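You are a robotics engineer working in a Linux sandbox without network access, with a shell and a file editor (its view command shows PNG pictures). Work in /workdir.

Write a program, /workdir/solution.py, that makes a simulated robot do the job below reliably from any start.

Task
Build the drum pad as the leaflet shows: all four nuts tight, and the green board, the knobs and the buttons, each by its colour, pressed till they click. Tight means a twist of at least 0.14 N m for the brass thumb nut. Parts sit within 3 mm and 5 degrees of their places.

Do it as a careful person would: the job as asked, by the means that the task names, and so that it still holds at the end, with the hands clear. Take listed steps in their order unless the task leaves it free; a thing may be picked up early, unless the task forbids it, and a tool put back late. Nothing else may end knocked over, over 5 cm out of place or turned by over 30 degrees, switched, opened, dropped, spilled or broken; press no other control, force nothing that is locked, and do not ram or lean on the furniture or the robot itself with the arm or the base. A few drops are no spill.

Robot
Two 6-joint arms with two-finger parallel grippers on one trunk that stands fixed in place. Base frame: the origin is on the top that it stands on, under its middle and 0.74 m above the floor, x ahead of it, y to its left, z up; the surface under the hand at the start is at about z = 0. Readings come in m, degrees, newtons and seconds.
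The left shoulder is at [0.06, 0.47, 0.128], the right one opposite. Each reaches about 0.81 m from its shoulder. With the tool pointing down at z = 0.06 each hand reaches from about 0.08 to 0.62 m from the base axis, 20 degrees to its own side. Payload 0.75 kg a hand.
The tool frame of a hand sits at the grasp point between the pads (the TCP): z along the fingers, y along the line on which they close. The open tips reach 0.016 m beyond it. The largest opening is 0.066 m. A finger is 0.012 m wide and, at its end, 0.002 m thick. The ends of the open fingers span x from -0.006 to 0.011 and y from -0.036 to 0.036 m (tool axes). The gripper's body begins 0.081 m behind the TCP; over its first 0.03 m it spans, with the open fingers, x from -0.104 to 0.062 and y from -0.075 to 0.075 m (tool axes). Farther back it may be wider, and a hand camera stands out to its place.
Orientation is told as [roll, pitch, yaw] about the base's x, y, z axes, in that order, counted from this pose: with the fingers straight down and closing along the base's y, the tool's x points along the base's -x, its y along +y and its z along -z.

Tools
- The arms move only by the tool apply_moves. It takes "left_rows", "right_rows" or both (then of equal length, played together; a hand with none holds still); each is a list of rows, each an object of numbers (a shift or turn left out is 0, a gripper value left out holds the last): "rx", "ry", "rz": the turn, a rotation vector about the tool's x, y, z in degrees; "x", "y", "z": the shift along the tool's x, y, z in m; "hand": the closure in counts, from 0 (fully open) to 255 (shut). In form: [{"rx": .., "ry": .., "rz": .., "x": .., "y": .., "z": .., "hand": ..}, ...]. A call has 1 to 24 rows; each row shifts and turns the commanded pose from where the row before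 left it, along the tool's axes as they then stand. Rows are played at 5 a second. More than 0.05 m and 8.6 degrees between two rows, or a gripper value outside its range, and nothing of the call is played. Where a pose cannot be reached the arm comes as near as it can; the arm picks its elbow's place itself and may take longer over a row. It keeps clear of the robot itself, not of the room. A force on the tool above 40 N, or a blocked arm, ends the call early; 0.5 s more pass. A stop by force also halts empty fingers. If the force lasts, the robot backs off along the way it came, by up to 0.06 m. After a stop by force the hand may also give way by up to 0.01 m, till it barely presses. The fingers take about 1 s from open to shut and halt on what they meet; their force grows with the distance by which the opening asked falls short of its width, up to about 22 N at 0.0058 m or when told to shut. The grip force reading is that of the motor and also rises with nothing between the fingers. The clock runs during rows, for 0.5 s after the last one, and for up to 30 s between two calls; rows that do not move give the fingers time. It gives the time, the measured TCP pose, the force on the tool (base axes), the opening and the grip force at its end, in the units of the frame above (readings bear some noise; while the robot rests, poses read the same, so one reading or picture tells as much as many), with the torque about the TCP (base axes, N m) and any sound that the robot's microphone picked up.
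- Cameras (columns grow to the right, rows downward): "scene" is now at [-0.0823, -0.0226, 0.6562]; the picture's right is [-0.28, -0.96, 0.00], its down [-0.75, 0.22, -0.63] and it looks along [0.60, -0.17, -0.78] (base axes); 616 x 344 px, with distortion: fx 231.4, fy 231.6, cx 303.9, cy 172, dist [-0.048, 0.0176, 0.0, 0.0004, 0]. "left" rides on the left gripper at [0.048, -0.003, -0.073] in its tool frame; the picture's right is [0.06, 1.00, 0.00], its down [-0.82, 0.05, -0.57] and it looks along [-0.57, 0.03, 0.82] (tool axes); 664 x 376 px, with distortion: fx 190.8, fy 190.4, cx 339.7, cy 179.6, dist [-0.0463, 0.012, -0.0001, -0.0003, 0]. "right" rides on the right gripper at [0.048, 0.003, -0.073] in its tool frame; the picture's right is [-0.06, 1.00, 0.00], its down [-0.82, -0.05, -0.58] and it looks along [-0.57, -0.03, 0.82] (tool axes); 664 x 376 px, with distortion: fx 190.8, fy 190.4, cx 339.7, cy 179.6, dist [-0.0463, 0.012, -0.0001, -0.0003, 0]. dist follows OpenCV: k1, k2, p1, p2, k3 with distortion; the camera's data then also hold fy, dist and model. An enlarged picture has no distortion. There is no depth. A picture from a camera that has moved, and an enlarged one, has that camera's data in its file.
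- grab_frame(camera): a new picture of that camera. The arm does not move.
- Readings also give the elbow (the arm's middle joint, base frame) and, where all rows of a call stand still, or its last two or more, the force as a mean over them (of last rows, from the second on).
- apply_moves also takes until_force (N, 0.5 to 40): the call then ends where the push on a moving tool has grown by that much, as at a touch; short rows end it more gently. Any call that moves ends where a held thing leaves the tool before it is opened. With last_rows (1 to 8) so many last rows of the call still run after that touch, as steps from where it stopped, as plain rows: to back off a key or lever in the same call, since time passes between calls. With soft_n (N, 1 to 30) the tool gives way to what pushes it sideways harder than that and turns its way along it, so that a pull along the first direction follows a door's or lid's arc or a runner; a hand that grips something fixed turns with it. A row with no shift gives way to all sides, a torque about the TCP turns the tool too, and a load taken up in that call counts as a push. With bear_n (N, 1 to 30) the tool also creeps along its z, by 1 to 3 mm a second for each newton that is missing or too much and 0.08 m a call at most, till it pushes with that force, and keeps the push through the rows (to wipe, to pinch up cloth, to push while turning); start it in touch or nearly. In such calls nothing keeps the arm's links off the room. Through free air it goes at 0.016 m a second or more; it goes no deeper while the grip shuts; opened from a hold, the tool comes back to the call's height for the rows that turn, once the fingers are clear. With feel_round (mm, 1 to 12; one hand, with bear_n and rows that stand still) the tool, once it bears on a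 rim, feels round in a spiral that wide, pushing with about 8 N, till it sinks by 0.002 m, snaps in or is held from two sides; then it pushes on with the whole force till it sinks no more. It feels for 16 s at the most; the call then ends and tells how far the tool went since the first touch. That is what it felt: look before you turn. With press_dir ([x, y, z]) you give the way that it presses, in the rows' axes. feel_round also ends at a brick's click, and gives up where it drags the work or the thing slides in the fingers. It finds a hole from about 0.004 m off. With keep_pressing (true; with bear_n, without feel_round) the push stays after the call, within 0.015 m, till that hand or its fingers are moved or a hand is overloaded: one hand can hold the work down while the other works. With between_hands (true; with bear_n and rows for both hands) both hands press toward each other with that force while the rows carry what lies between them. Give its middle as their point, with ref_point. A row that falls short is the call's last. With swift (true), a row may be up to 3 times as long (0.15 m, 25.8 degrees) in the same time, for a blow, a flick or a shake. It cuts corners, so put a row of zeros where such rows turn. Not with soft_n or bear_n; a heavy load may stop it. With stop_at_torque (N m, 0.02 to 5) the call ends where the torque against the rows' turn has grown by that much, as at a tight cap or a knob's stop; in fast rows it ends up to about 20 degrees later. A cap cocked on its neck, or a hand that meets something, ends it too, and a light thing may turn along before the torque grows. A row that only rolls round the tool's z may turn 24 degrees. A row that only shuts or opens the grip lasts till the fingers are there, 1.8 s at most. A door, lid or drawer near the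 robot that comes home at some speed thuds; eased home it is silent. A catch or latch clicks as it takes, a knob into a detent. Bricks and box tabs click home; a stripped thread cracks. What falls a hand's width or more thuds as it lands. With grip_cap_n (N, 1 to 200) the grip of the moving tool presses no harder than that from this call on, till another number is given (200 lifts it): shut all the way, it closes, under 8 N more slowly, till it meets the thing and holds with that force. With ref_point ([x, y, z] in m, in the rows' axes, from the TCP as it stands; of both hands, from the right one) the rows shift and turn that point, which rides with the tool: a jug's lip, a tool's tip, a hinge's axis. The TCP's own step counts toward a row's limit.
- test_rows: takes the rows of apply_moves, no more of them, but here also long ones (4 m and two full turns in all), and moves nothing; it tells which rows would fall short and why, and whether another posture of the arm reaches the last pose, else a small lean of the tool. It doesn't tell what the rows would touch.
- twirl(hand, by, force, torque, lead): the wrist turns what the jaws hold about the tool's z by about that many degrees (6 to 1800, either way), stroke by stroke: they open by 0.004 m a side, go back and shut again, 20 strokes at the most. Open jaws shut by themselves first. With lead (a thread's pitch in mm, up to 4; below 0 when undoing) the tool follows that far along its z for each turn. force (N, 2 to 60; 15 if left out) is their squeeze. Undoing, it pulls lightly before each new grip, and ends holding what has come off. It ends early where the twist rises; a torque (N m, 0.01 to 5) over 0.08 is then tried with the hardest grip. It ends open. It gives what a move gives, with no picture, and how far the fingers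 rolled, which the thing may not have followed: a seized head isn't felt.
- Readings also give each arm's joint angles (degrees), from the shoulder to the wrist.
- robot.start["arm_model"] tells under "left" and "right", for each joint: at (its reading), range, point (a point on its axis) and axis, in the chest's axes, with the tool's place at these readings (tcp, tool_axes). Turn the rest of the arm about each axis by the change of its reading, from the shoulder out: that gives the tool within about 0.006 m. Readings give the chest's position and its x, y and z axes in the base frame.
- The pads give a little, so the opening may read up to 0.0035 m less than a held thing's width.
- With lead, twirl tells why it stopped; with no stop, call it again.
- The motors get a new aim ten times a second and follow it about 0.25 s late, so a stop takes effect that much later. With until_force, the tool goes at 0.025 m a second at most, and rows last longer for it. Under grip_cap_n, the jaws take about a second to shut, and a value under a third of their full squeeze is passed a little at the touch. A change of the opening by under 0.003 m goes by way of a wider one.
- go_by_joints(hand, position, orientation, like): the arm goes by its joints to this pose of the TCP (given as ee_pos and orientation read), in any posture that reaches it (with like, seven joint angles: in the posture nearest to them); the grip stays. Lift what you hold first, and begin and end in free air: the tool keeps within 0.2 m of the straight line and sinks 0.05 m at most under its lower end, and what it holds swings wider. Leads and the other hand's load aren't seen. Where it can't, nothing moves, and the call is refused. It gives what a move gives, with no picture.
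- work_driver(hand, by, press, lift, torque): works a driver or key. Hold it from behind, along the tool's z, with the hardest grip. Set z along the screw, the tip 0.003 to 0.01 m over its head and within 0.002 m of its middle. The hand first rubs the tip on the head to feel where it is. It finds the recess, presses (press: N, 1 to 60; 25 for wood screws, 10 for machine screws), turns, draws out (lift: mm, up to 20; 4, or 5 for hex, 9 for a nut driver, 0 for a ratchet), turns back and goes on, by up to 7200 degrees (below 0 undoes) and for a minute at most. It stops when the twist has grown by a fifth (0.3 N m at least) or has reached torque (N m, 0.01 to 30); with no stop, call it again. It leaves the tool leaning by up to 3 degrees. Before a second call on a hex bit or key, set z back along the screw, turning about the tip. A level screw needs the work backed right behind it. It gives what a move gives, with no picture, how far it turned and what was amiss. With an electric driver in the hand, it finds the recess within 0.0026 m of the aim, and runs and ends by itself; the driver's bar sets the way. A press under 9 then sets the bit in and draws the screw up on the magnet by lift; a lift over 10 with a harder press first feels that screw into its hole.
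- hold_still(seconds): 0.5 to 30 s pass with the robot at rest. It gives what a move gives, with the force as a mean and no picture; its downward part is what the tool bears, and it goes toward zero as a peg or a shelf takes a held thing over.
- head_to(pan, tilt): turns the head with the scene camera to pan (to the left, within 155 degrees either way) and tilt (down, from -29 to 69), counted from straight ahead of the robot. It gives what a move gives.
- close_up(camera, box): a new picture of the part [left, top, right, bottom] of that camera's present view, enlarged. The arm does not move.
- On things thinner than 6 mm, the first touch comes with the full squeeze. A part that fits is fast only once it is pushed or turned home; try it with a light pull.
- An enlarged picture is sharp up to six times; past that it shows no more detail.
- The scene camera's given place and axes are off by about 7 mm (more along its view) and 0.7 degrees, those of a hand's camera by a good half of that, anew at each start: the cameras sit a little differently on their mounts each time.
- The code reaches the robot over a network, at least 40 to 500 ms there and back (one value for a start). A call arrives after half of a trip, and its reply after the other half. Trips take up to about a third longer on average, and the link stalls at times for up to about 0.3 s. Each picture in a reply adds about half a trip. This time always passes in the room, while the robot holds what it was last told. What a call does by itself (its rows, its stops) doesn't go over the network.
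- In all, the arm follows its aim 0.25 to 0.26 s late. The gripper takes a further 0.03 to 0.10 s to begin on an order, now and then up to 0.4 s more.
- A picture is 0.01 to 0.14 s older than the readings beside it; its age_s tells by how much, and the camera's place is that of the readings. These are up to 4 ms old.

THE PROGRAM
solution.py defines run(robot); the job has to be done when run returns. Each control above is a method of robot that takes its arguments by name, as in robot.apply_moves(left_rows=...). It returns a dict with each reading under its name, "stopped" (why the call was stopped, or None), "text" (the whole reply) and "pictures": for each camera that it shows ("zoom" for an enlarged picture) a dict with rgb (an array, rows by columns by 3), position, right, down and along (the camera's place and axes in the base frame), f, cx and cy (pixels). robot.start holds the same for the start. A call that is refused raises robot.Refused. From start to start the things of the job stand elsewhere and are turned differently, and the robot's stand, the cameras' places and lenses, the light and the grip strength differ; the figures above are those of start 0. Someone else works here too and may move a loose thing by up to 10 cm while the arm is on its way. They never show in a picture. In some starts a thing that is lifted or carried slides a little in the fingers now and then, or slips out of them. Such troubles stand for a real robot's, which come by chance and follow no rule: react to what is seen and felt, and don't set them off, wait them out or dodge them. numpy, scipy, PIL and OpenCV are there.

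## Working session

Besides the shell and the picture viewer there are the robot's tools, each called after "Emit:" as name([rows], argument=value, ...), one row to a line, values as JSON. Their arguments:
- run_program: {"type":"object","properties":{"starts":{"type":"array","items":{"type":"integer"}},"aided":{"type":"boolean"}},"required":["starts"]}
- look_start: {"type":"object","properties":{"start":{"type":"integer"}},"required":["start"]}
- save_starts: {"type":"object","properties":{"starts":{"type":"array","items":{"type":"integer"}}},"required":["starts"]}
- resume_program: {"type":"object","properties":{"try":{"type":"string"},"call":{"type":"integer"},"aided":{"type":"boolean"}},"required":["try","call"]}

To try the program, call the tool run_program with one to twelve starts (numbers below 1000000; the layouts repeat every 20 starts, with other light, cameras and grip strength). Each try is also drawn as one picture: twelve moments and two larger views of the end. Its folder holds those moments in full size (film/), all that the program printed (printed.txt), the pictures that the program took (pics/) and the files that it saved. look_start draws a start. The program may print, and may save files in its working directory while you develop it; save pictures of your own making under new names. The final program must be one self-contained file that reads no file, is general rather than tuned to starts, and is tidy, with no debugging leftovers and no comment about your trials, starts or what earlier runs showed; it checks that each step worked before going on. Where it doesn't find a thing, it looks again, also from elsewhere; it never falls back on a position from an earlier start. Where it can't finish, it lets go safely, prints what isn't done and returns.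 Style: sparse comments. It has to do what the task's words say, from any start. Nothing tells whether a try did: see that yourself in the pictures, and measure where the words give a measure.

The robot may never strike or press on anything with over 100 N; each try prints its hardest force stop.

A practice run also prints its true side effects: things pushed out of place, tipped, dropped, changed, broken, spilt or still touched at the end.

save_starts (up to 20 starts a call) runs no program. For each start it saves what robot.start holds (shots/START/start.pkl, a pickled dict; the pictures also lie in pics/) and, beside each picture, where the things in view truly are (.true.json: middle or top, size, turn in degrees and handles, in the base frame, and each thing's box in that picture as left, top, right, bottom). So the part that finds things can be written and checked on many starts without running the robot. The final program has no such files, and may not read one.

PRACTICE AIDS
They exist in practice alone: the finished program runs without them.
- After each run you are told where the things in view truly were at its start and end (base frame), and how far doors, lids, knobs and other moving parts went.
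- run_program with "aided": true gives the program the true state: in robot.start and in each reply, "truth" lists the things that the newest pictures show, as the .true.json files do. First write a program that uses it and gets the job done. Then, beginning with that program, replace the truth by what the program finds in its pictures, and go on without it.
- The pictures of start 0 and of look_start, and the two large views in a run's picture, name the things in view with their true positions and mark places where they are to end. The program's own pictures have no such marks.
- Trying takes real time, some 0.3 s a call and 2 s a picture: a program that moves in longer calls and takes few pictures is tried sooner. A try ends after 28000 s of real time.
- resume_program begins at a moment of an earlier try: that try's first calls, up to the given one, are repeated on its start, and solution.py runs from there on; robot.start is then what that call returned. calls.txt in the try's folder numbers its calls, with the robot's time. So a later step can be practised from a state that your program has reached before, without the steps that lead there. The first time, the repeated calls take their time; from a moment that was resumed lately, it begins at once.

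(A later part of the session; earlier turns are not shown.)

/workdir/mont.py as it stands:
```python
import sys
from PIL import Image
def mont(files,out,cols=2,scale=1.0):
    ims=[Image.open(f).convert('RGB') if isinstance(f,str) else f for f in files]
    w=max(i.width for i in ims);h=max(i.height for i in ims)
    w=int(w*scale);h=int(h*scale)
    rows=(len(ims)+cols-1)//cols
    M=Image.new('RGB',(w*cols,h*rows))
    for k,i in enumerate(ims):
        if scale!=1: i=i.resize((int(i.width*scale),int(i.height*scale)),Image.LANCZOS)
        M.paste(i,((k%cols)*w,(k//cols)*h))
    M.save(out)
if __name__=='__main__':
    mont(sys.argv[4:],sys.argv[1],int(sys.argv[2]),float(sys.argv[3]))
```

```bash
cd /workdir; ls runs/003*/pics/*.png | tr '\n' ' '; cat > tmp/v.py <<'EOF'
import pickle,sys
from PIL import Image
sys.path.insert(0,'.')
from mont import mont
L=pickle.load(open('runs/003_start0/log.pkl','rb'))
ims=[Image.fromarray(list(r['pictures'].values())[0]['rgb']) for r in L]
mont([ims[i] for i in (0,1,3,2,4,5)],'tmp/a.png',2,1.2)
mont([ims[i] for i in (6,7,8,9,12,13,14,15)],'tmp/b.png',2,1.1)
print(L[0]['text'],L[3]['text'],{k:v for k,v in L[3]['pictures']['zoom'].items() if k!='rgb'},{k:v for k,v in L[1]['pictures']['right'].items() if k!='rgb'})
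EOF
python tmp/v.py
```

```text
runs/003_start0/pics/000_left.png runs/003_start0/pics/000_right.png runs/003_start0/pics/000_scene.png runs/003_start0/pics/002_right.png runs/003_start0/pics/007_right.png runs/003_start0/pics/008_scene.png runs/003_start0/pics/009_zoom.png runs/003_start0/pics/053_right.png runs/003_start0/pics/054_zoom.png runs/003_start0/pics/057_right.png runs/003_start0/pics/058_zoom.png runs/003_start0/pics/060_right.png runs/003_start0/pics/061_zoom.png runs/003_start0/pics/064_right.png runs/003_start0/pics/065_zoom.png runs/003_start0/pics/067_right.png runs/003_start0/pics/068_zoom.png runs/003_start0/pics/071_left.png runs/003_start0/pics/072_zoom.png taken 1.87 times; it has an f, cx and cy of its own {'position': array([ 0.3415, -0.0482,  0.1919]), 'right': array([ 0.0614,  0.998 , -0.0151]), 'down': array([ 0.8208, -0.0419,  0.5696]), 'along': array([ 0.5679, -0.0474, -0.8217]), 'f': 356.0, 'cx': 330.9, 'cy': 354.0, 'age_s': 0.033} {'position': array([ 0.3414, -0.0482,  0.1918]), 'right': array([ 0.0614,  0.998 , -0.0153]), 'down': array([ 0.8209, -0.0418,  0.5695]), 'along': array([ 0.5677, -0.0475, -0.8218]), 'f': 190.8, 'cx': 339.7, 'cy': 179.6, 'fy': 190.4, 'dist': array([-0.0463,  0.012 , -0.0001, -0.0003,  0.    ]), 'model': 'radial', 'age_s': 0.048}
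```

View /workdir/tmp/a.png

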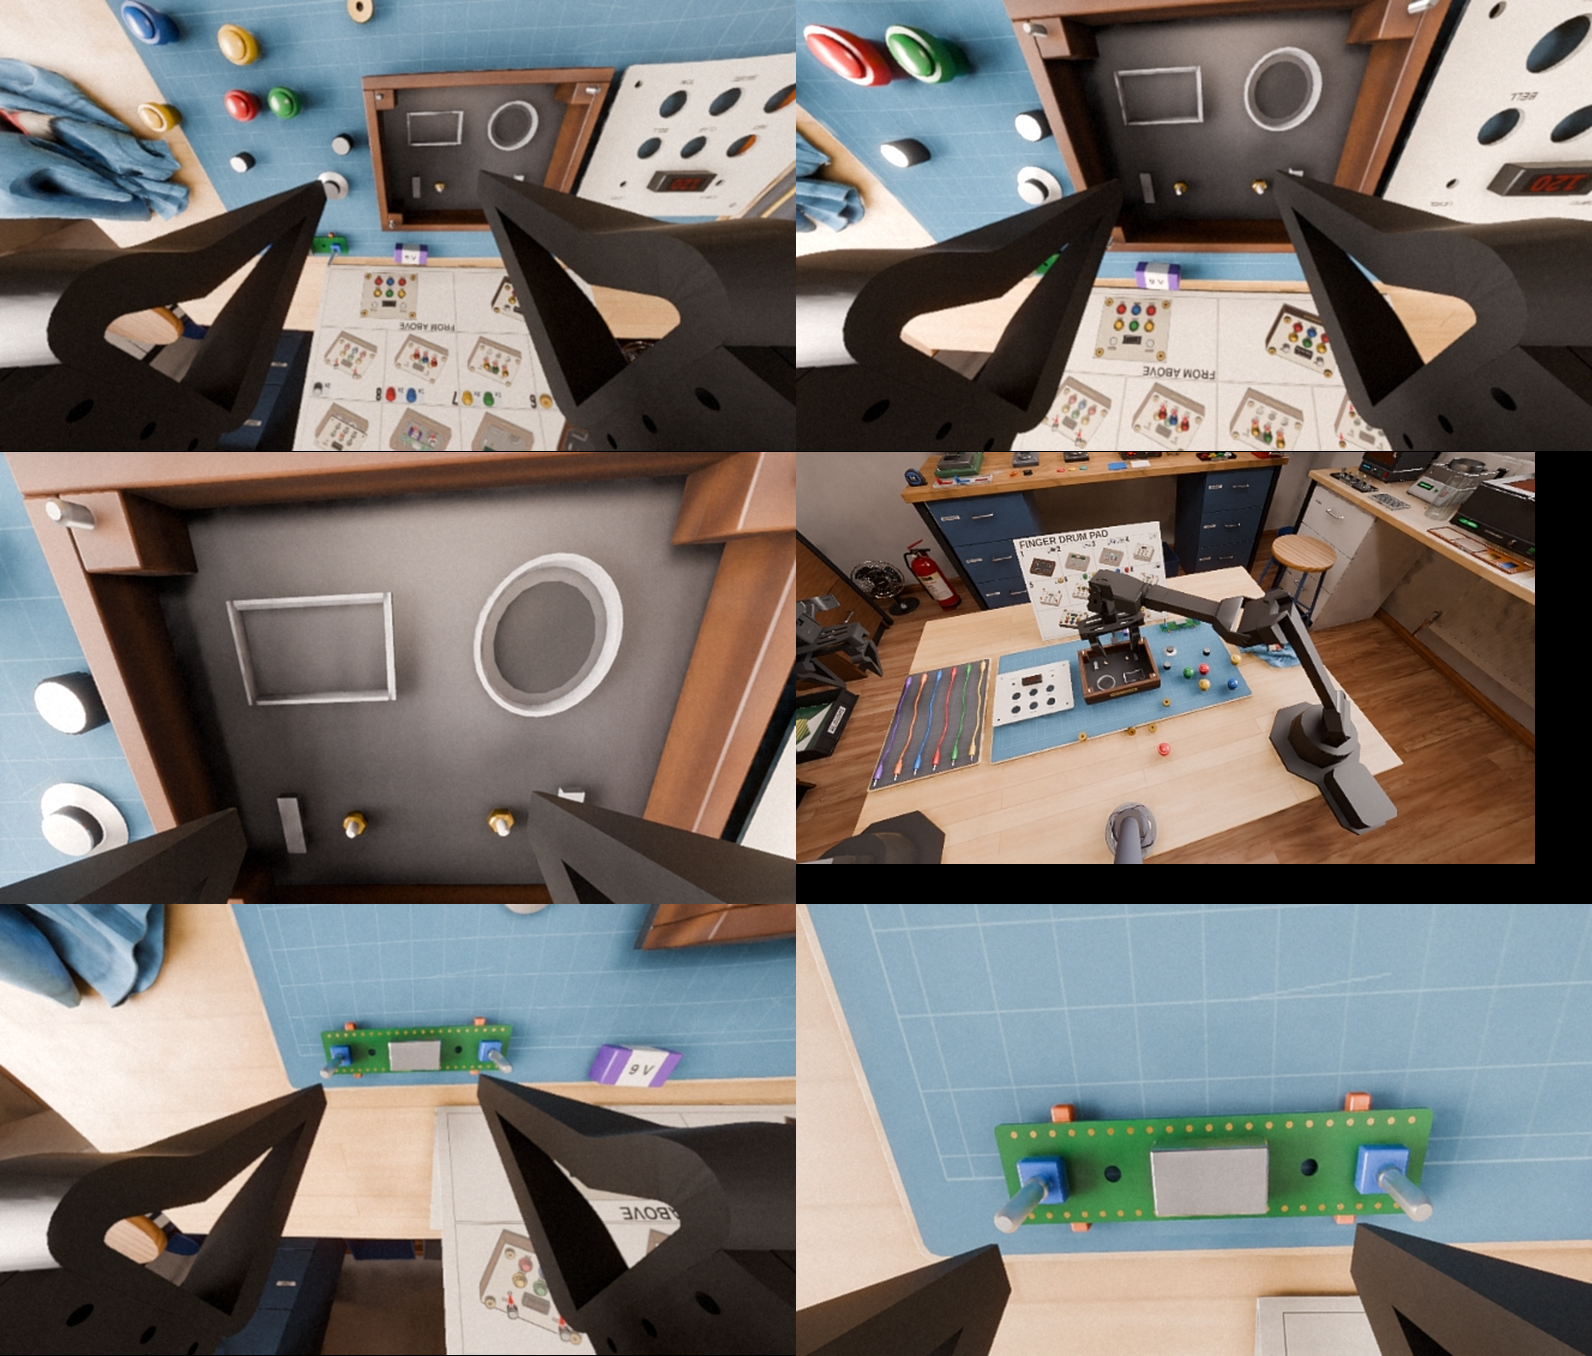

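View /workdir/tmp/b.png

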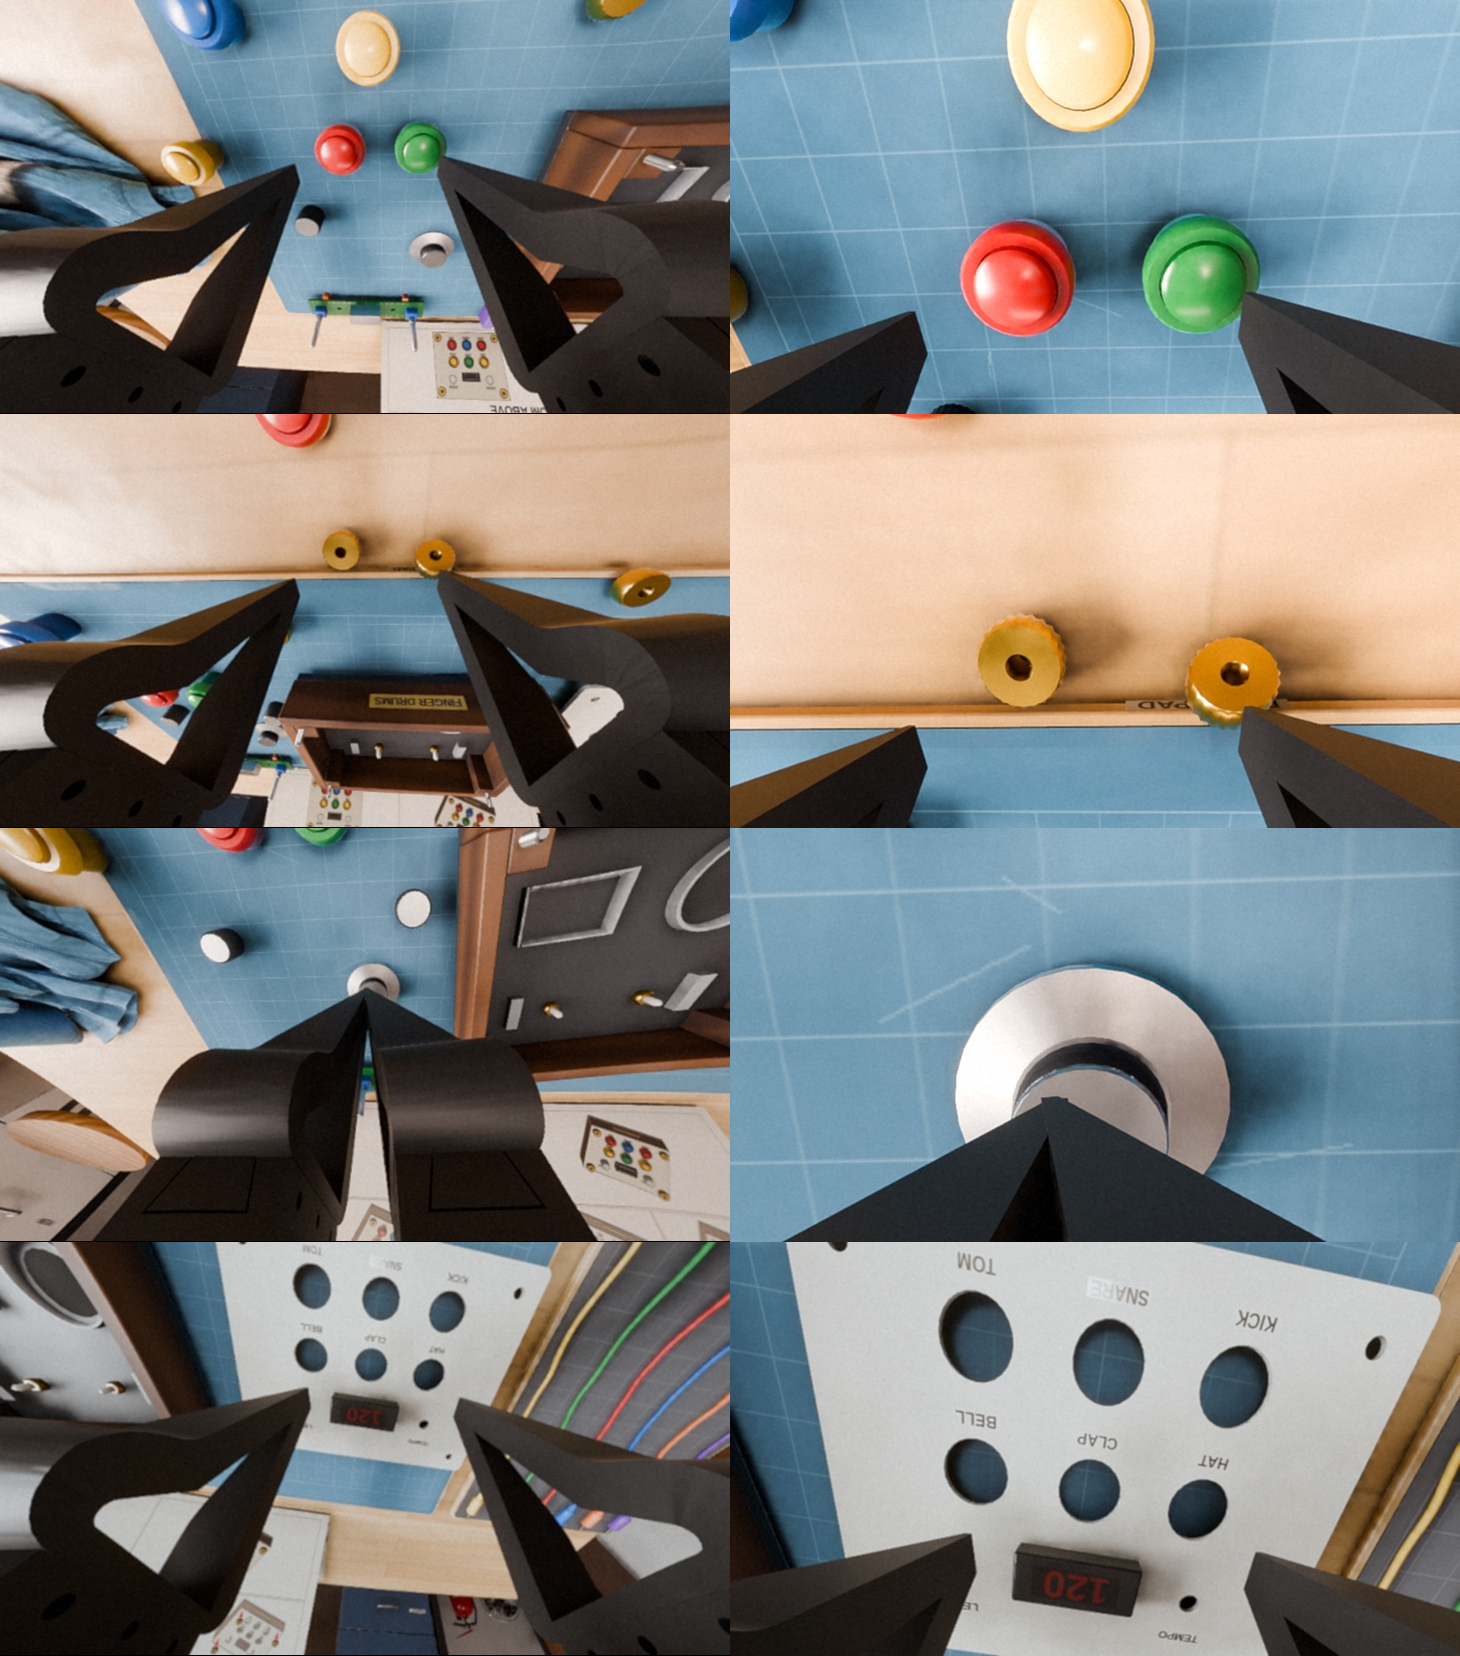

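```bash
cd /workdir; mkdir -p src; cat > tmp/kin.py <<'EOF'
import numpy as np, cv2
def rot(v): return cv2.Rodrigues(np.asarray(v,float))[0]
from scipy.spatial.transform import Rotation as Rot
def rv(R): return Rot.from_matrix(R).as_rotvec()
R0=np.diag([-1.,1,-1]); IDX=[0,1,3,4,5,6]
class Kin:
    def __init__(s,start,h):
        m=start['arm_model'][h]; c=np.array(start['chest position'])
        s.q0=np.radians(m['at'])[IDX]; s.P=np.array(m['point'])[IDX]+c; s.A=np.array(m['axis'])[IDX]; s.A/=np.linalg.norm(s.A,axis=1)[:,None]
        s.p=np.array(m['tcp'])+c; U,_,V=np.linalg.svd(np.array(m['tool_axes']).T); s.R=U@V
    def fk(s,q,jac=False):
        R=np.eye(3);t=np.zeros(3);A=[];P=[]
        for i in range(6):
            A.append(R@s.A[i]);P.append(R@s.P[i]+t)
            Q=rot(s.A[i]*(q[i]-s.q0[i]));t=t+R@(s.P[i]-Q@s.P[i]);R=R@Q
        p=R@s.p+t;Rt=R@s.R
        if jac:
            A=np.array(A);P=np.array(P);return p,Rt,np.vstack([np.cross(A,p-P).T,A.T])
        return p,Rt
    def ik(s,p,R,q=None,w=.2):
        q=(s.q0 if q is None else q).copy()
        for _ in range(60):
            a,B,J=s.fk(q,1);e=np.r_[p-a,rv(R@B.T)]
            if np.abs(e).max()<1e-7:break
            d=np.linalg.solve(J.T@J+1e-6*np.eye(6),J.T@e);q+=d*min(1,.3/np.abs(d).max())
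        return q
EOF
cat > tmp/an.py <<'EOF'
import re,pickle
from kin import *
st=pickle.load(open('../shots/0/start.pkl','rb'));K=Kin(st,'right')
np.set_printoptions(precision=2,suppress=True,linewidth=200,floatmode='fixed',sign=' ')
ql=None
for l in open('../runs/003_start0/printed.txt'):
    if not re.match(r'right \d',l):continue
    g=[np.array([float(x) for x in re.split('[ ,]+',b.strip())]) for b in re.findall(r'\[([^\]]+)\]',l)]
    qc=K.ik(g[0]/1e3,R0);qm=K.ik((g[0]+g[1])/1e3,rot(np.radians(g[2]))@R0)
    J=K.fk(qm,1)[2]
    print(np.degrees(qc)[[0,1,2,4]],np.degrees(qm)[[0,1,2,4]],np.degrees(qm-qc),J.T@np.r_[g[3],g[4]])
EOF
cd tmp; python an.py
```

```text
[ 51.93  22.67  63.92  93.44] [ 51.83  22.35  65.02  93.46] [-0.10 -0.32  1.10 -0.12  0.02 -0.01] [-0.18  1.60  3.16 -0.05  1.94 -0.08]
[ 51.93  22.67  63.92  93.44] [ 51.83  22.43  64.97  93.29] [-0.11 -0.24  1.05 -0.13 -0.15  0.09] [ 0.08  0.45  2.08  0.05  1.62 -0.12]
[ 51.93  22.67  63.92  93.44] [ 51.83  22.46  64.90  93.32] [-0.11 -0.21  0.98 -0.13 -0.11  0.09] [-0.04  0.97  2.24  0.00  1.47 -0.07]
[ 51.86  38.72  52.25  89.05] [ 51.80  38.53  52.95  89.48] [-0.06 -0.18  0.69 -0.10  0.43  0.14] [-0.25  1.41  3.22 -0.04  2.47  0.05]
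[ 51.78  38.89  51.94  89.19] [ 51.80  39.00  51.97  89.72] [ 0.02  0.10  0.03 -0.13  0.52  0.22] [ 0.32  1.36  3.22  0.21  2.41  0.05]
[ 51.70  39.07  51.62  89.33] [ 51.81  39.46  51.30  89.92] [ 0.12  0.38 -0.32 -0.13  0.59  0.32] [ 0.06  1.14  2.98  0.08  2.30  0.02]
[ 51.61  39.25  51.30  89.47] [ 51.83  39.70  50.85  90.21] [ 0.22  0.45 -0.45 -0.20  0.74  0.42] [ 0.11  0.88  2.82  0.10  2.31  0.05]
[ 51.53  39.43  50.98  89.62] [ 51.81  39.82  50.63  90.31] [ 0.28  0.38 -0.34 -0.20  0.69  0.48] [ 0.31  1.76  3.45  0.16  2.45  0.04]
[ 51.44  39.62  50.65  89.76] [ 51.78  40.10  50.04  90.61] [ 0.34  0.49 -0.60 -0.20  0.85  0.44] [ 0.10  1.60  3.31  0.11  2.43  0.04]
[ 51.36  39.80  50.32  89.91] [ 51.75  40.40  49.45  90.92] [ 0.39  0.59 -0.87 -0.20  1.01  0.49] [ 0.46  1.68  3.34  0.22  2.45  0.02]
[ 51.44  39.62  50.65  89.76] [ 51.71  40.35  49.51  90.83] [ 0.27  0.73 -1.14 -0.14  1.06  0.37] [ 0.02  0.50  1.47  0.06  1.26  0.05]
[ 51.53  39.43  50.98  89.62] [ 51.71  40.44  49.35  90.89] [ 0.18  1.00 -1.62 -0.14  1.28  0.38] [ 0.22 -0.30  0.72  0.14  0.97  0.05]
[ 51.61  39.25  51.30  89.47] [ 51.71  40.37  49.58  90.59] [ 0.10  1.12 -1.72 -0.15  1.12  0.30] [-0.41 -1.15 -1.77 -0.10 -1.11  0.03]
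[ 51.70  39.07  51.62  89.33] [ 51.70  40.35  49.92  90.42] [ 0.00  1.27 -1.70 -0.14  1.09  0.20] [ 0.01 -1.34 -1.98  0.01 -1.22 -0.00]
[ 51.78  38.89  51.94  89.19] [ 51.71  40.37  50.62  89.91] [-0.07  1.48 -1.32 -0.18  0.72  0.13] [-0.03 -0.92 -1.74  0.02 -1.23 -0.02]
[ 51.86  38.72  52.25  89.05] [ 51.72  40.35  50.63  89.92] [-0.15  1.64 -1.62 -0.18  0.86  0.06] [ 0.13 -0.76 -2.39  0.08 -2.01  0.01]
[ 51.93  38.94  51.85  89.23] [ 51.71  40.33  50.67  89.90] [-0.22  1.39 -1.18 -0.18  0.67 -0.02] [ 0.02 -0.07 -0.64  0.03 -0.62 -0.05]
[ 52.00  39.17  51.45  89.41] [ 51.71  40.42  50.52  90.11] [-0.28  1.24 -0.93 -0.16  0.70 -0.08] [-0.31  0.44  0.60 -0.13  0.32 -0.10]
[ 52.06  39.40  51.04  89.59] [ 51.72  40.37  50.18  90.35] [-0.34  0.97 -0.85 -0.18  0.76 -0.04] [-0.35  1.50  2.93 -0.09  2.08 -0.04]
[ 52.13  39.63  50.62  89.77] [ 51.83  40.32  50.10  90.48] [-0.30  0.68 -0.52 -0.18  0.71  0.00] [-0.10  1.77  2.95 -0.07  1.97 -0.05]
[ 52.19  39.87  50.20  89.96] [ 51.87  40.33  49.97  90.47] [-0.32  0.46 -0.24 -0.19  0.51 -0.02] [-0.20  1.10  2.92 -0.08  2.30 -0.06]
[ 52.26  40.10  49.78  90.15] [ 52.06  40.67  49.21  90.88] [-0.20  0.57 -0.57 -0.19  0.73  0.10] [-0.55  1.61  3.40 -0.17  2.54 -0.08]
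[ 52.19  39.87  50.20  89.96] [ 52.05  40.65  49.26  90.86] [-0.14  0.78 -0.95 -0.19  0.90  0.16] [-0.23  1.18  3.03 -0.08  2.40 -0.02]
[ 52.13  39.63  50.62  89.77] [ 52.06  40.74  49.07  90.95] [-0.07  1.11 -1.55 -0.19  1.18  0.23] [ 0.42  0.37  0.47  0.19  0.32 -0.03]
[ 52.06  39.40  51.04  89.59] [ 52.06  40.68  49.36  90.59] [ 0.00  1.28 -1.68 -0.21  1.00  0.30] [-0.04 -1.09 -1.92  0.01 -1.31  0.01]
[ 52.00  39.17  51.45  89.41] [ 52.02  40.58  50.20  90.12] [ 0.03  1.41 -1.25 -0.17  0.71  0.33] [ 0.18 -1.18 -2.54  0.07 -1.87  0.01]
[ 51.93  38.94  51.85  89.23] [ 52.02  40.56  50.26  90.08] [ 0.09  1.62 -1.59 -0.17  0.85  0.39] [ 0.19 -0.78 -2.02  0.12 -1.60 -0.00]
[ 51.86  38.72  52.25  89.05] [ 52.02  40.64  50.62  89.93] [ 0.16  1.92 -1.64 -0.14  0.87  0.46] [-0.28 -0.81 -2.35 -0.07 -1.93  0.06]
[ 51.86  38.71  52.07  89.24] [ 52.05  40.66  50.75  89.99] [ 0.18  1.95 -1.32 -0.18  0.75  0.49] [-0.56 -1.15 -3.40 -0.12 -2.79  0.06]
[ 51.86  38.71  51.89  89.43] [ 52.04  40.64  50.77  89.99] [ 0.18  1.93 -1.11 -0.18  0.56  0.48] [ 0.24 -0.10 -1.64  0.10 -1.64  0.01]
[ 51.86  38.71  51.70  89.62] [ 52.02  40.60  50.83  90.20] [ 0.16  1.89 -0.87 -0.23  0.58  0.46] [-0.01  0.28 -1.20  0.08 -1.42  0.03]
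[ 51.86  38.71  51.51  89.81] [ 52.03  40.53  50.86  90.65] [ 0.16  1.83 -0.65 -0.17  0.84  0.46] [ 0.25  2.17  1.61  0.14  0.37  0.09]
[ 51.86  38.71  51.32  90.00] [ 52.05  40.51  50.83  90.65] [ 0.19  1.80 -0.49 -0.25  0.65  0.49] [-0.03  1.22  0.51  0.04 -0.21  0.06]
[ 51.86  38.71  51.13  90.19] [ 52.03  40.47  50.66  90.85] [ 0.17  1.77 -0.47 -0.25  0.66  0.37] [-0.27  1.87  1.45 -0.08  0.36  0.04]
[ 51.86  38.71  51.32  90.00] [ 52.01  40.47  50.59  90.84] [ 0.14  1.77 -0.74 -0.19  0.85  0.34] [-0.44  1.55  1.77 -0.11  0.91  0.02]
[ 51.86  38.71  51.51  89.81] [ 52.02  40.48  50.57  90.57] [ 0.16  1.77 -0.94 -0.23  0.77  0.36] [ 0.24  0.16 -1.71  0.13 -1.77 -0.01]
[ 51.86  38.71  51.70  89.62] [ 52.03  40.48  50.56  90.44] [ 0.16  1.77 -1.14 -0.25  0.82  0.37] [ 0.09  0.22 -1.59  0.09 -1.69  0.05]
[ 51.86  38.71  51.89  89.43] [ 52.00  40.49  50.74  90.18] [ 0.14  1.78 -1.15 -0.18  0.75  0.34] [-0.10 -0.92 -3.01 -0.02 -2.48  0.02]
[ 51.86  38.71  52.07  89.24] [ 52.00  40.43  51.03  89.94] [ 0.13  1.72 -1.04 -0.18  0.70  0.34] [-0.25 -1.58 -3.48 -0.09 -2.60 -0.01]
[ 51.86  38.72  52.25  89.05] [ 52.00  40.41  51.07  89.79] [ 0.13  1.69 -1.19 -0.20  0.73  0.34] [ 0.03 -0.99 -2.82  0.04 -2.25  0.02]
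[ 22.24  31.00  67.58  81.46] [ 21.96  31.02  67.73  81.91] [-0.28  0.03  0.15  0.04  0.45 -0.09] [-0.14  0.83  2.63 -0.07  1.80  0.06]
[  37.90    3.69  114.96   61.39] [  37.88    4.50  114.95   61.10] [-0.02  0.81 -0.00  0.17 -0.28 -0.10] [-0.19 -0.07 -1.76 -0.07 -1.10 -0.04]
[ 69.47  19.69  96.13  64.19] [ 69.46  19.58  97.06  63.91] [-0.01 -0.12  0.93 -0.34 -0.29 -0.06] [ 0.26  0.04  2.11  0.13  1.40 -0.02]
[ 36.63  19.00  90.98  70.05] [ 36.75  19.08  90.85  70.55] [ 0.12  0.07 -0.13  0.08  0.50  0.29] [-0.32  0.59  2.49 -0.03  1.48  0.09]
[ 36.63  19.00  90.98  70.05] [ 36.77  19.21  90.57  70.60] [ 0.14  0.20 -0.41 -0.13  0.55  0.28] [ 0.21 -0.07  0.80  0.17  0.67  0.04]
```

```bash
cd /workdir; cat > solution.py <<'EOF'
import numpy as np, pickle, os, time, sys
sys.path.insert(0,'/workdir/tmp')
from kin import *
def pose(r,h):
    return np.array(r[h+'_ee_pos']),Rot.from_euler('xyz',r[h+'_orientation'],degrees=True).as_matrix()@R0
def E(r,p,y): return Rot.from_euler('xyz',[r,p,y],degrees=True).as_matrix()@R0
def run(robot):
    log=[('start',robot.start)];T0=time.time()
    cmd={};K={h:Kin(robot.start,h) for h in('left','right')}
    def gj(h,p,e):
        r=robot.go_by_joints(hand=h,position=p,orientation=e)
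        cmd[h]=(np.array(p),E(*e));log.append(('gj',h,cmd[h],r));print(r['t'],r[h+'_ee_pos'],r[h+'_orientation'],r['stopped'])
    def go(h,p,R,hand=None,step=.045,**kw):
        p0,Ra=cmd[h];p=np.array(p,float)
        v=Rot.from_matrix(Ra.T@R).as_rotvec()
        n=max(1,int(np.ceil(max(np.linalg.norm(p-p0)/step,np.degrees(np.linalg.norm(v))/8.4))))
        rows=[];Rc=Ra
        for i in range(n):
            d=Rc.T@(p-p0)/n;w=np.degrees(v/n)
            row=dict(x=d[0],y=d[1],z=d[2],rx=w[0],ry=w[1],rz=w[2])
            if hand is not None: row['hand']=hand
            rows.append({k:float(v) for k,v in row.items()});Rc=Rc@Rot.from_rotvec(v/n).as_matrix()
        rows+=[{'x':0}]
        for i in range(0,len(rows),24): r=robot.apply_moves(**{h+'_rows':rows[i:i+24]},**kw)
        cmd[h]=(p,R);log.append(('go',h,cmd[h],r))
        if r['stopped']:print(r['stopped'])
        return r
    def pic(c,box=None):
        r=robot.grab_frame(camera=c) if box is None else robot.close_up(camera=c,box=box)
        log.append(('pic',c,box,r))
    pl=[t for t in robot.start['truth'] if t['name']=='top plate'][0]['centre']
    c=np.array([pl[0],pl[1]-.232,0])
    gj('left',[.3,.5,.25],[0,0,0]);gj('right',[.3,-.55,.25],[0,0,0])
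    r=robot.head_to(pan=-5,tilt=56)
    pic('scene')
    for y in(60,140,220):
        for x in(130,300):pic('scene',[x,y,x+190,y+106])
    for d,e in [((-.05,-.3,.15),(0,0,0)),((-.02,0,.18),(0,0,0)),((0,0,.12),(0,0,0)),((0,0,.12),(0,0,45)),((0,0,.12),(0,0,90)),((0,0,.12),(0,0,45)),((-.05,.07,.1),(0,0,45)),((.05,-.07,.1),(0,0,45)),((-.15,-.1,.08),(0,0,45)),((-.2,-.2,.1),(0,0,45)),((-.08,-.08,.1),(0,-30,45)),((0,0,.13),(0,25,45)),((0,-.2,.1),(0,0,90)),((.1,-.2,.13),(0,0,90)),((0,-.1,.14),(25,0,90)),((0,-.1,.14),(-25,0,90))]:
        go('right',c+d,E(*e));pic('right')
    go('right',[.3,-.5,.2],E(0,0,45))
    for d,e in [((0,.232,.13),(0,0,0)),((0,.232,.09),(0,0,-45)),((0,.1,.14),(0,0,-45)),((0,0,.12),(0,0,-45)),((0,0,.12),(0,0,0)),((0,.1,.14),(0,0,0)),((-.15,.1,.08),(0,0,-45))]:
        go('left',c+d,E(*e));pic('left')
    pickle.dump(log,open('log.pkl','wb'));print(time.time()-T0)
EOF
```

```text
(no output)
```

Emit:
run_program(starts=[1,6,17,18], aided=true)

```text
start 1: the program ran to its end; ended at 71 s after 57 calls; force stops 0; side effects: none; picture: runs/004_start1/film.png
truly, at the start (base frame, m): block battery middle [0.34, -0.256, 0.017], turned 164.0 degrees; small loudspeaker middle [0.48, -0.089, 0.017], turned 20.0 degrees; top plate middle [0.34, 0.282, 0.029], turned -90.0 degrees; encoder board middle [0.511, -0.22, 0.034], turned -31.0 degrees; brass thumb nut middle [0.221, 0.118, 0.016], turned -63.0 degrees; brass thumb nut middle [0.124, 0.045, 0.007], turned -102.0 degrees; brass thumb nut middle [0.212, 0.022, 0.016], turned -90.0 degrees; brass thumb nut middle [0.143, -0.03, 0.007], turned -25.0 degrees; yellow arcade button middle [0.21, -0.15, 0.023], turned 57.0 degrees; green arcade button middle [0.3, -0.134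, 0.023], turned -99.0 degrees; yellow arcade button middle [0.279, -0.251, 0.023], turned -90.0 degrees; red arcade button middle [0.279, -0.183, 0.023], turned -90.0 degrees; blue arcade button middle [0.233, -0.272, 0.023], turned 162.0 degrees; red arcade button middle [0.089, -0.128, 0.014], turned -156.0 degrees; encoder knob middle [0.371, -0.098, 0.018], turned -122.0 degrees; encoder knob middle [0.326, -0.199, 0.018], turned 101.0 degrees
truly, at the end (base frame, m): block battery middle [0.34, -0.256, 0.017], turned 164.0 degrees; small loudspeaker middle [0.48, -0.089, 0.017], turned 20.0 degrees; top plate middle [0.34, 0.282, 0.029], turned -90.0 degrees; encoder board middle [0.511, -0.22, 0.034], turned -31.0 degrees; brass thumb nut middle [0.221, 0.118, 0.016], turned -63.0 degrees; brass thumb nut middle [0.124, 0.045, 0.007], turned -102.0 degrees; brass thumb nut middle [0.212, 0.022, 0.016], turned -90.0 degrees; brass thumb nut middle [0.143, -0.03, 0.007], turned -25.0 degrees; yellow arcade button middle [0.21, -0.15, 0.023], turned 57.0 degrees; green arcade button middle [0.3, -0.134, 0.023], turned -99.0 degrees; yellow arcade button middle [0.279, -0.251, 0.023], turned -90.0 degrees; red arcade button middle [0.279, -0.183, 0.023], turned -90.0 degrees; blue arcade button middle [0.233, -0.272, 0.023], turned 162.0 degrees; red arcade button middle [0.089, -0.128, 0.014], turned -156.0 degrees; encoder knob middle [0.371, -0.098, 0.018], turned -122.0 degrees; encoder knob middle [0.326, -0.199, 0.018], turned 101.0 degrees
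1.4 [0.3016, 0.4988, 0.2468] [0.0, 1.0, 0.0] None
3.6 [0.3015, -0.5489, 0.2458] [0.4, 0.9, 0.1] None
157.88446307182312

start 6: the program ran to its end; ended at 54 s after 57 calls; force stops 0; side effects: none; picture: runs/004_start6/film.png
truly, at the start (base frame, m): block battery middle [0.337, -0.262, 0.017], turned -9.0 degrees; small loudspeaker middle [0.414, -0.104, 0.017], turned 171.0 degrees; top plate middle [0.34, 0.282, 0.029], turned -90.0 degrees; encoder board middle [0.475, -0.18, 0.038], turned -90.0 degrees; brass thumb nut middle [0.192, 0.14, 0.016], turned 96.0 degrees; brass thumb nut middle [0.157, 0.091, 0.011], turned -93.0 degrees; brass thumb nut middle [0.101, 0.035, 0.007], turned -19.0 degrees; brass thumb nut middle [0.14, -0.08, 0.007], turned -170.0 degrees; yellow arcade button middle [0.175, -0.202, 0.023], turned -33.0 degrees; green arcade button middle [0.279, -0.115, 0.023], turned -90.0 degrees; yellow arcade button middle [0.279, -0.251, 0.023], turned -90.0 degrees; red arcade button middle [0.296, -0.183, 0.023], turned 68.0 degrees; blue arcade button middle [0.256, -0.373, 0.014], turned -179.0 degrees; red arcade button middle [0.116, -0.165, 0.014], turned -36.0 degrees; encoder knob middle [0.348, -0.144, 0.018], turned 130.0 degrees; encoder knob middle [0.355, -0.188, 0.018], turned 3.0 degrees
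truly, at the end (base frame, m): block battery middle [0.337, -0.262, 0.017], turned -9.0 degrees; small loudspeaker middle [0.414, -0.104, 0.017], turned 171.0 degrees; top plate middle [0.34, 0.282, 0.029], turned -90.0 degrees; encoder board middle [0.475, -0.18, 0.038], turned -90.0 degrees; brass thumb nut middle [0.192, 0.14, 0.016], turned 96.0 degrees; brass thumb nut middle [0.157, 0.091, 0.011], turned -93.0 degrees; brass thumb nut middle [0.101, 0.035, 0.007], turned -19.0 degrees; brass thumb nut middle [0.14, -0.08, 0.007], turned -170.0 degrees; yellow arcade button middle [0.175, -0.202, 0.023], turned -33.0 degrees; green arcade button middle [0.279, -0.115, 0.023], turned -90.0 degrees; yellow arcade button middle [0.279, -0.251, 0.023], turned -90.0 degrees; red arcade button middle [0.296, -0.183, 0.023], turned 68.0 degrees; blue arcade button middle [0.255, -0.373, 0.014], turned -179.0 degrees; red arcade button middle [0.116, -0.165, 0.014], turned -36.0 degrees; encoder knob middle [0.348, -0.144, 0.018], turned 130.0 degrees; encoder knob middle [0.355, -0.188, 0.018], turned 3.0 degrees
2.2 [0.3016, 0.4983, 0.2464] [-0.3, 0.8, -0.3] None
4.1 [0.3019, -0.5491, 0.2458] [0.4, 1.0, 0.1] None
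144.3732829093933

start 17: the program ran to its end; ended at 60 s after 57 calls; force stops 0; side effects: none; picture: runs/004_start17/film.png
truly, at the start (base frame, m): block battery middle [0.374, -0.282, 0.017], turned 179.0 degrees; small loudspeaker middle [0.545, -0.348, 0.014], turned 43.0 degrees; top plate middle [0.39, 0.232, 0.029], turned -90.0 degrees; encoder board middle [0.525, -0.23, 0.038], turned -90.0 degrees; brass thumb nut middle [0.229, 0.103, 0.016], turned 41.0 degrees; brass thumb nut middle [0.143, 0.086, 0.007], turned -161.0 degrees; brass thumb nut middle [0.191, -0.041, 0.007], turned 166.0 degrees; brass thumb nut middle [0.105, -0.021, 0.007], turned 146.0 degrees; yellow arcade button middle [0.189, -0.207, 0.014], turned 79.0 degrees; green arcade button middle [0.326, -0.187, 0.023], turned -15.0 degrees; yellow arcade button middle [0.334, -0.356, 0.014], turned -180.0 degrees; red arcade button middle [0.329, -0.233, 0.023], turned -90.0 degrees; blue arcade button middle [0.108, -0.278, 0.014], turned -5.0 degrees; red arcade button middle [0.166, -0.151, 0.014], turned -164.0 degrees; encoder knob middle [0.388, -0.136, 0.018], turned -99.0 degrees; encoder knob middle [0.393, -0.245, 0.018], turned -90.0 degrees
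truly, at the end (base frame, m): block battery middle [0.374, -0.282, 0.017], turned 179.0 degrees; small loudspeaker middle [0.545, -0.348, 0.014], turned 43.0 degrees; top plate middle [0.39, 0.232, 0.029], turned -90.0 degrees; encoder board middle [0.525, -0.23, 0.038], turned -90.0 degrees; brass thumb nut middle [0.229, 0.103, 0.016], turned 41.0 degrees; brass thumb nut middle [0.143, 0.086, 0.007], turned -161.0 degrees; brass thumb nut middle [0.191, -0.041, 0.007], turned 166.0 degrees; brass thumb nut middle [0.105, -0.021, 0.007], turned 146.0 degrees; yellow arcade button middle [0.189, -0.207, 0.014], turned 79.0 degrees; green arcade button middle [0.326, -0.187, 0.023], turned -15.0 degrees; yellow arcade button middle [0.334, -0.356, 0.014], turned -180.0 degrees; red arcade button middle [0.329, -0.233, 0.023], turned -90.0 degrees; blue arcade button middle [0.108, -0.278, 0.014], turned -5.0 degrees; red arcade button middle [0.166, -0.151, 0.014], turned -164.0 degrees; encoder knob middle [0.388, -0.136, 0.018], turned -99.0 degrees; encoder knob middle [0.393, -0.245, 0.018], turned -90.0 degrees
1.4 [0.3018, 0.4986, 0.2465] [0.1, 1.0, -0.2] None
2.7 [0.3022, -0.5494, 0.2462] [0.4, 1.0, 0.0] None
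154.045485496521

start 18: the program ran to its end; ended at 53 s after 57 calls; force stops 0; side effects: none; picture: runs/004_start18/film.png
truly, at the start (base frame, m): block battery middle [0.47, -0.102, 0.017], turned 87.0 degrees; small loudspeaker middle [0.466, -0.001, 0.017], turned -24.0 degrees; top plate middle [0.34, 0.232, 0.029], turned -90.0 degrees; encoder board middle [0.475, -0.23, 0.038], turned -90.0 degrees; brass thumb nut middle [0.099, 0.089, 0.007], turned -127.0 degrees; brass thumb nut middle [0.144, 0.073, 0.007], turned -156.0 degrees; brass thumb nut middle [0.148, -0.019, 0.007], turned -175.0 degrees; brass thumb nut middle [0.177, -0.082, 0.016], turned 139.0 degrees; yellow arcade button middle [0.118, -0.223, 0.014], turned 98.0 degrees; green arcade button middle [0.25, -0.163, 0.023], turned -105.0 degrees; yellow arcade button middle [0.279, -0.301, 0.023], turned -90.0 degrees; red arcade button middle [0.304, -0.254, 0.023], turned -126.0 degrees; blue arcade button middle [0.122, -0.285, 0.014], turned 153.0 degrees; red arcade button middle [0.118, -0.133, 0.014], turned 9.0 degrees; encoder knob middle [0.344, -0.134, 0.018], turned 21.0 degrees; encoder knob middle [0.351, -0.232, 0.018], turned 13.0 degrees
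truly, at the end (base frame, m): block battery middle [0.47, -0.102, 0.017], turned 87.0 degrees; small loudspeaker middle [0.466, -0.001, 0.017], turned -24.0 degrees; top plate middle [0.34, 0.232, 0.029], turned -90.0 degrees; encoder board middle [0.475, -0.23, 0.038], turned -90.0 degrees; brass thumb nut middle [0.099, 0.089, 0.007], turned -127.0 degrees; brass thumb nut middle [0.144, 0.073, 0.007], turned -156.0 degrees; brass thumb nut middle [0.148, -0.019, 0.007], turned -175.0 degrees; brass thumb nut middle [0.177, -0.082, 0.016], turned 139.0 degrees; yellow arcade button middle [0.118, -0.223, 0.014], turned 98.0 degrees; green arcade button middle [0.25, -0.163, 0.023], turned -105.0 degrees; yellow arcade button middle [0.279, -0.301, 0.023], turned -90.0 degrees; red arcade button middle [0.304, -0.254, 0.023], turned -126.0 degrees; blue arcade button middle [0.122, -0.285, 0.014], turned 153.0 degrees; red arcade button middle [0.118, -0.133, 0.014], turned 9.0 degrees; encoder knob middle [0.344, -0.134, 0.018], turned 21.0 degrees; encoder knob middle [0.351, -0.232, 0.018], turned 13.0 degrees
1.1 [0.3026, 0.499, 0.2467] [0.0, 0.8, 0.2] None
2.8 [0.3015, -0.549, 0.246] [0.3, 1.0, 0.1] None
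141.51204419136047
```

```bash
cd /workdir; ls runs; df -h . | tail -1
```

```text
002_start0
003_start0
004_start1
004_start17
004_start18
004_start6
/dev/vda        252G  1.6G   80G   2% /
```

```bash
cd /workdir; cat > tmp/v.py <<'EOF'
import pickle,sys
from PIL import Image
sys.path.insert(0,'.')
from mont import mont
ims=[]
for s in (18,17,6,1):
    L=pickle.load(open(f'runs/004_start{s}/log.pkl','rb'))
    z=[Image.fromarray(e[3]['pictures']['zoom']['rgb']) for e in L if e[0]=='pic' and e[2]]
    ims+=[z[i] for i in ((0,1,2,3,4,5) if s==18 else (1,2,3,5) if s==17 else (3,4,5) if s==6 else (1,3))]
mont(ims,'tmp/a.png',3,1)
EOF
python tmp/v.py
```

```text
(no output)
```

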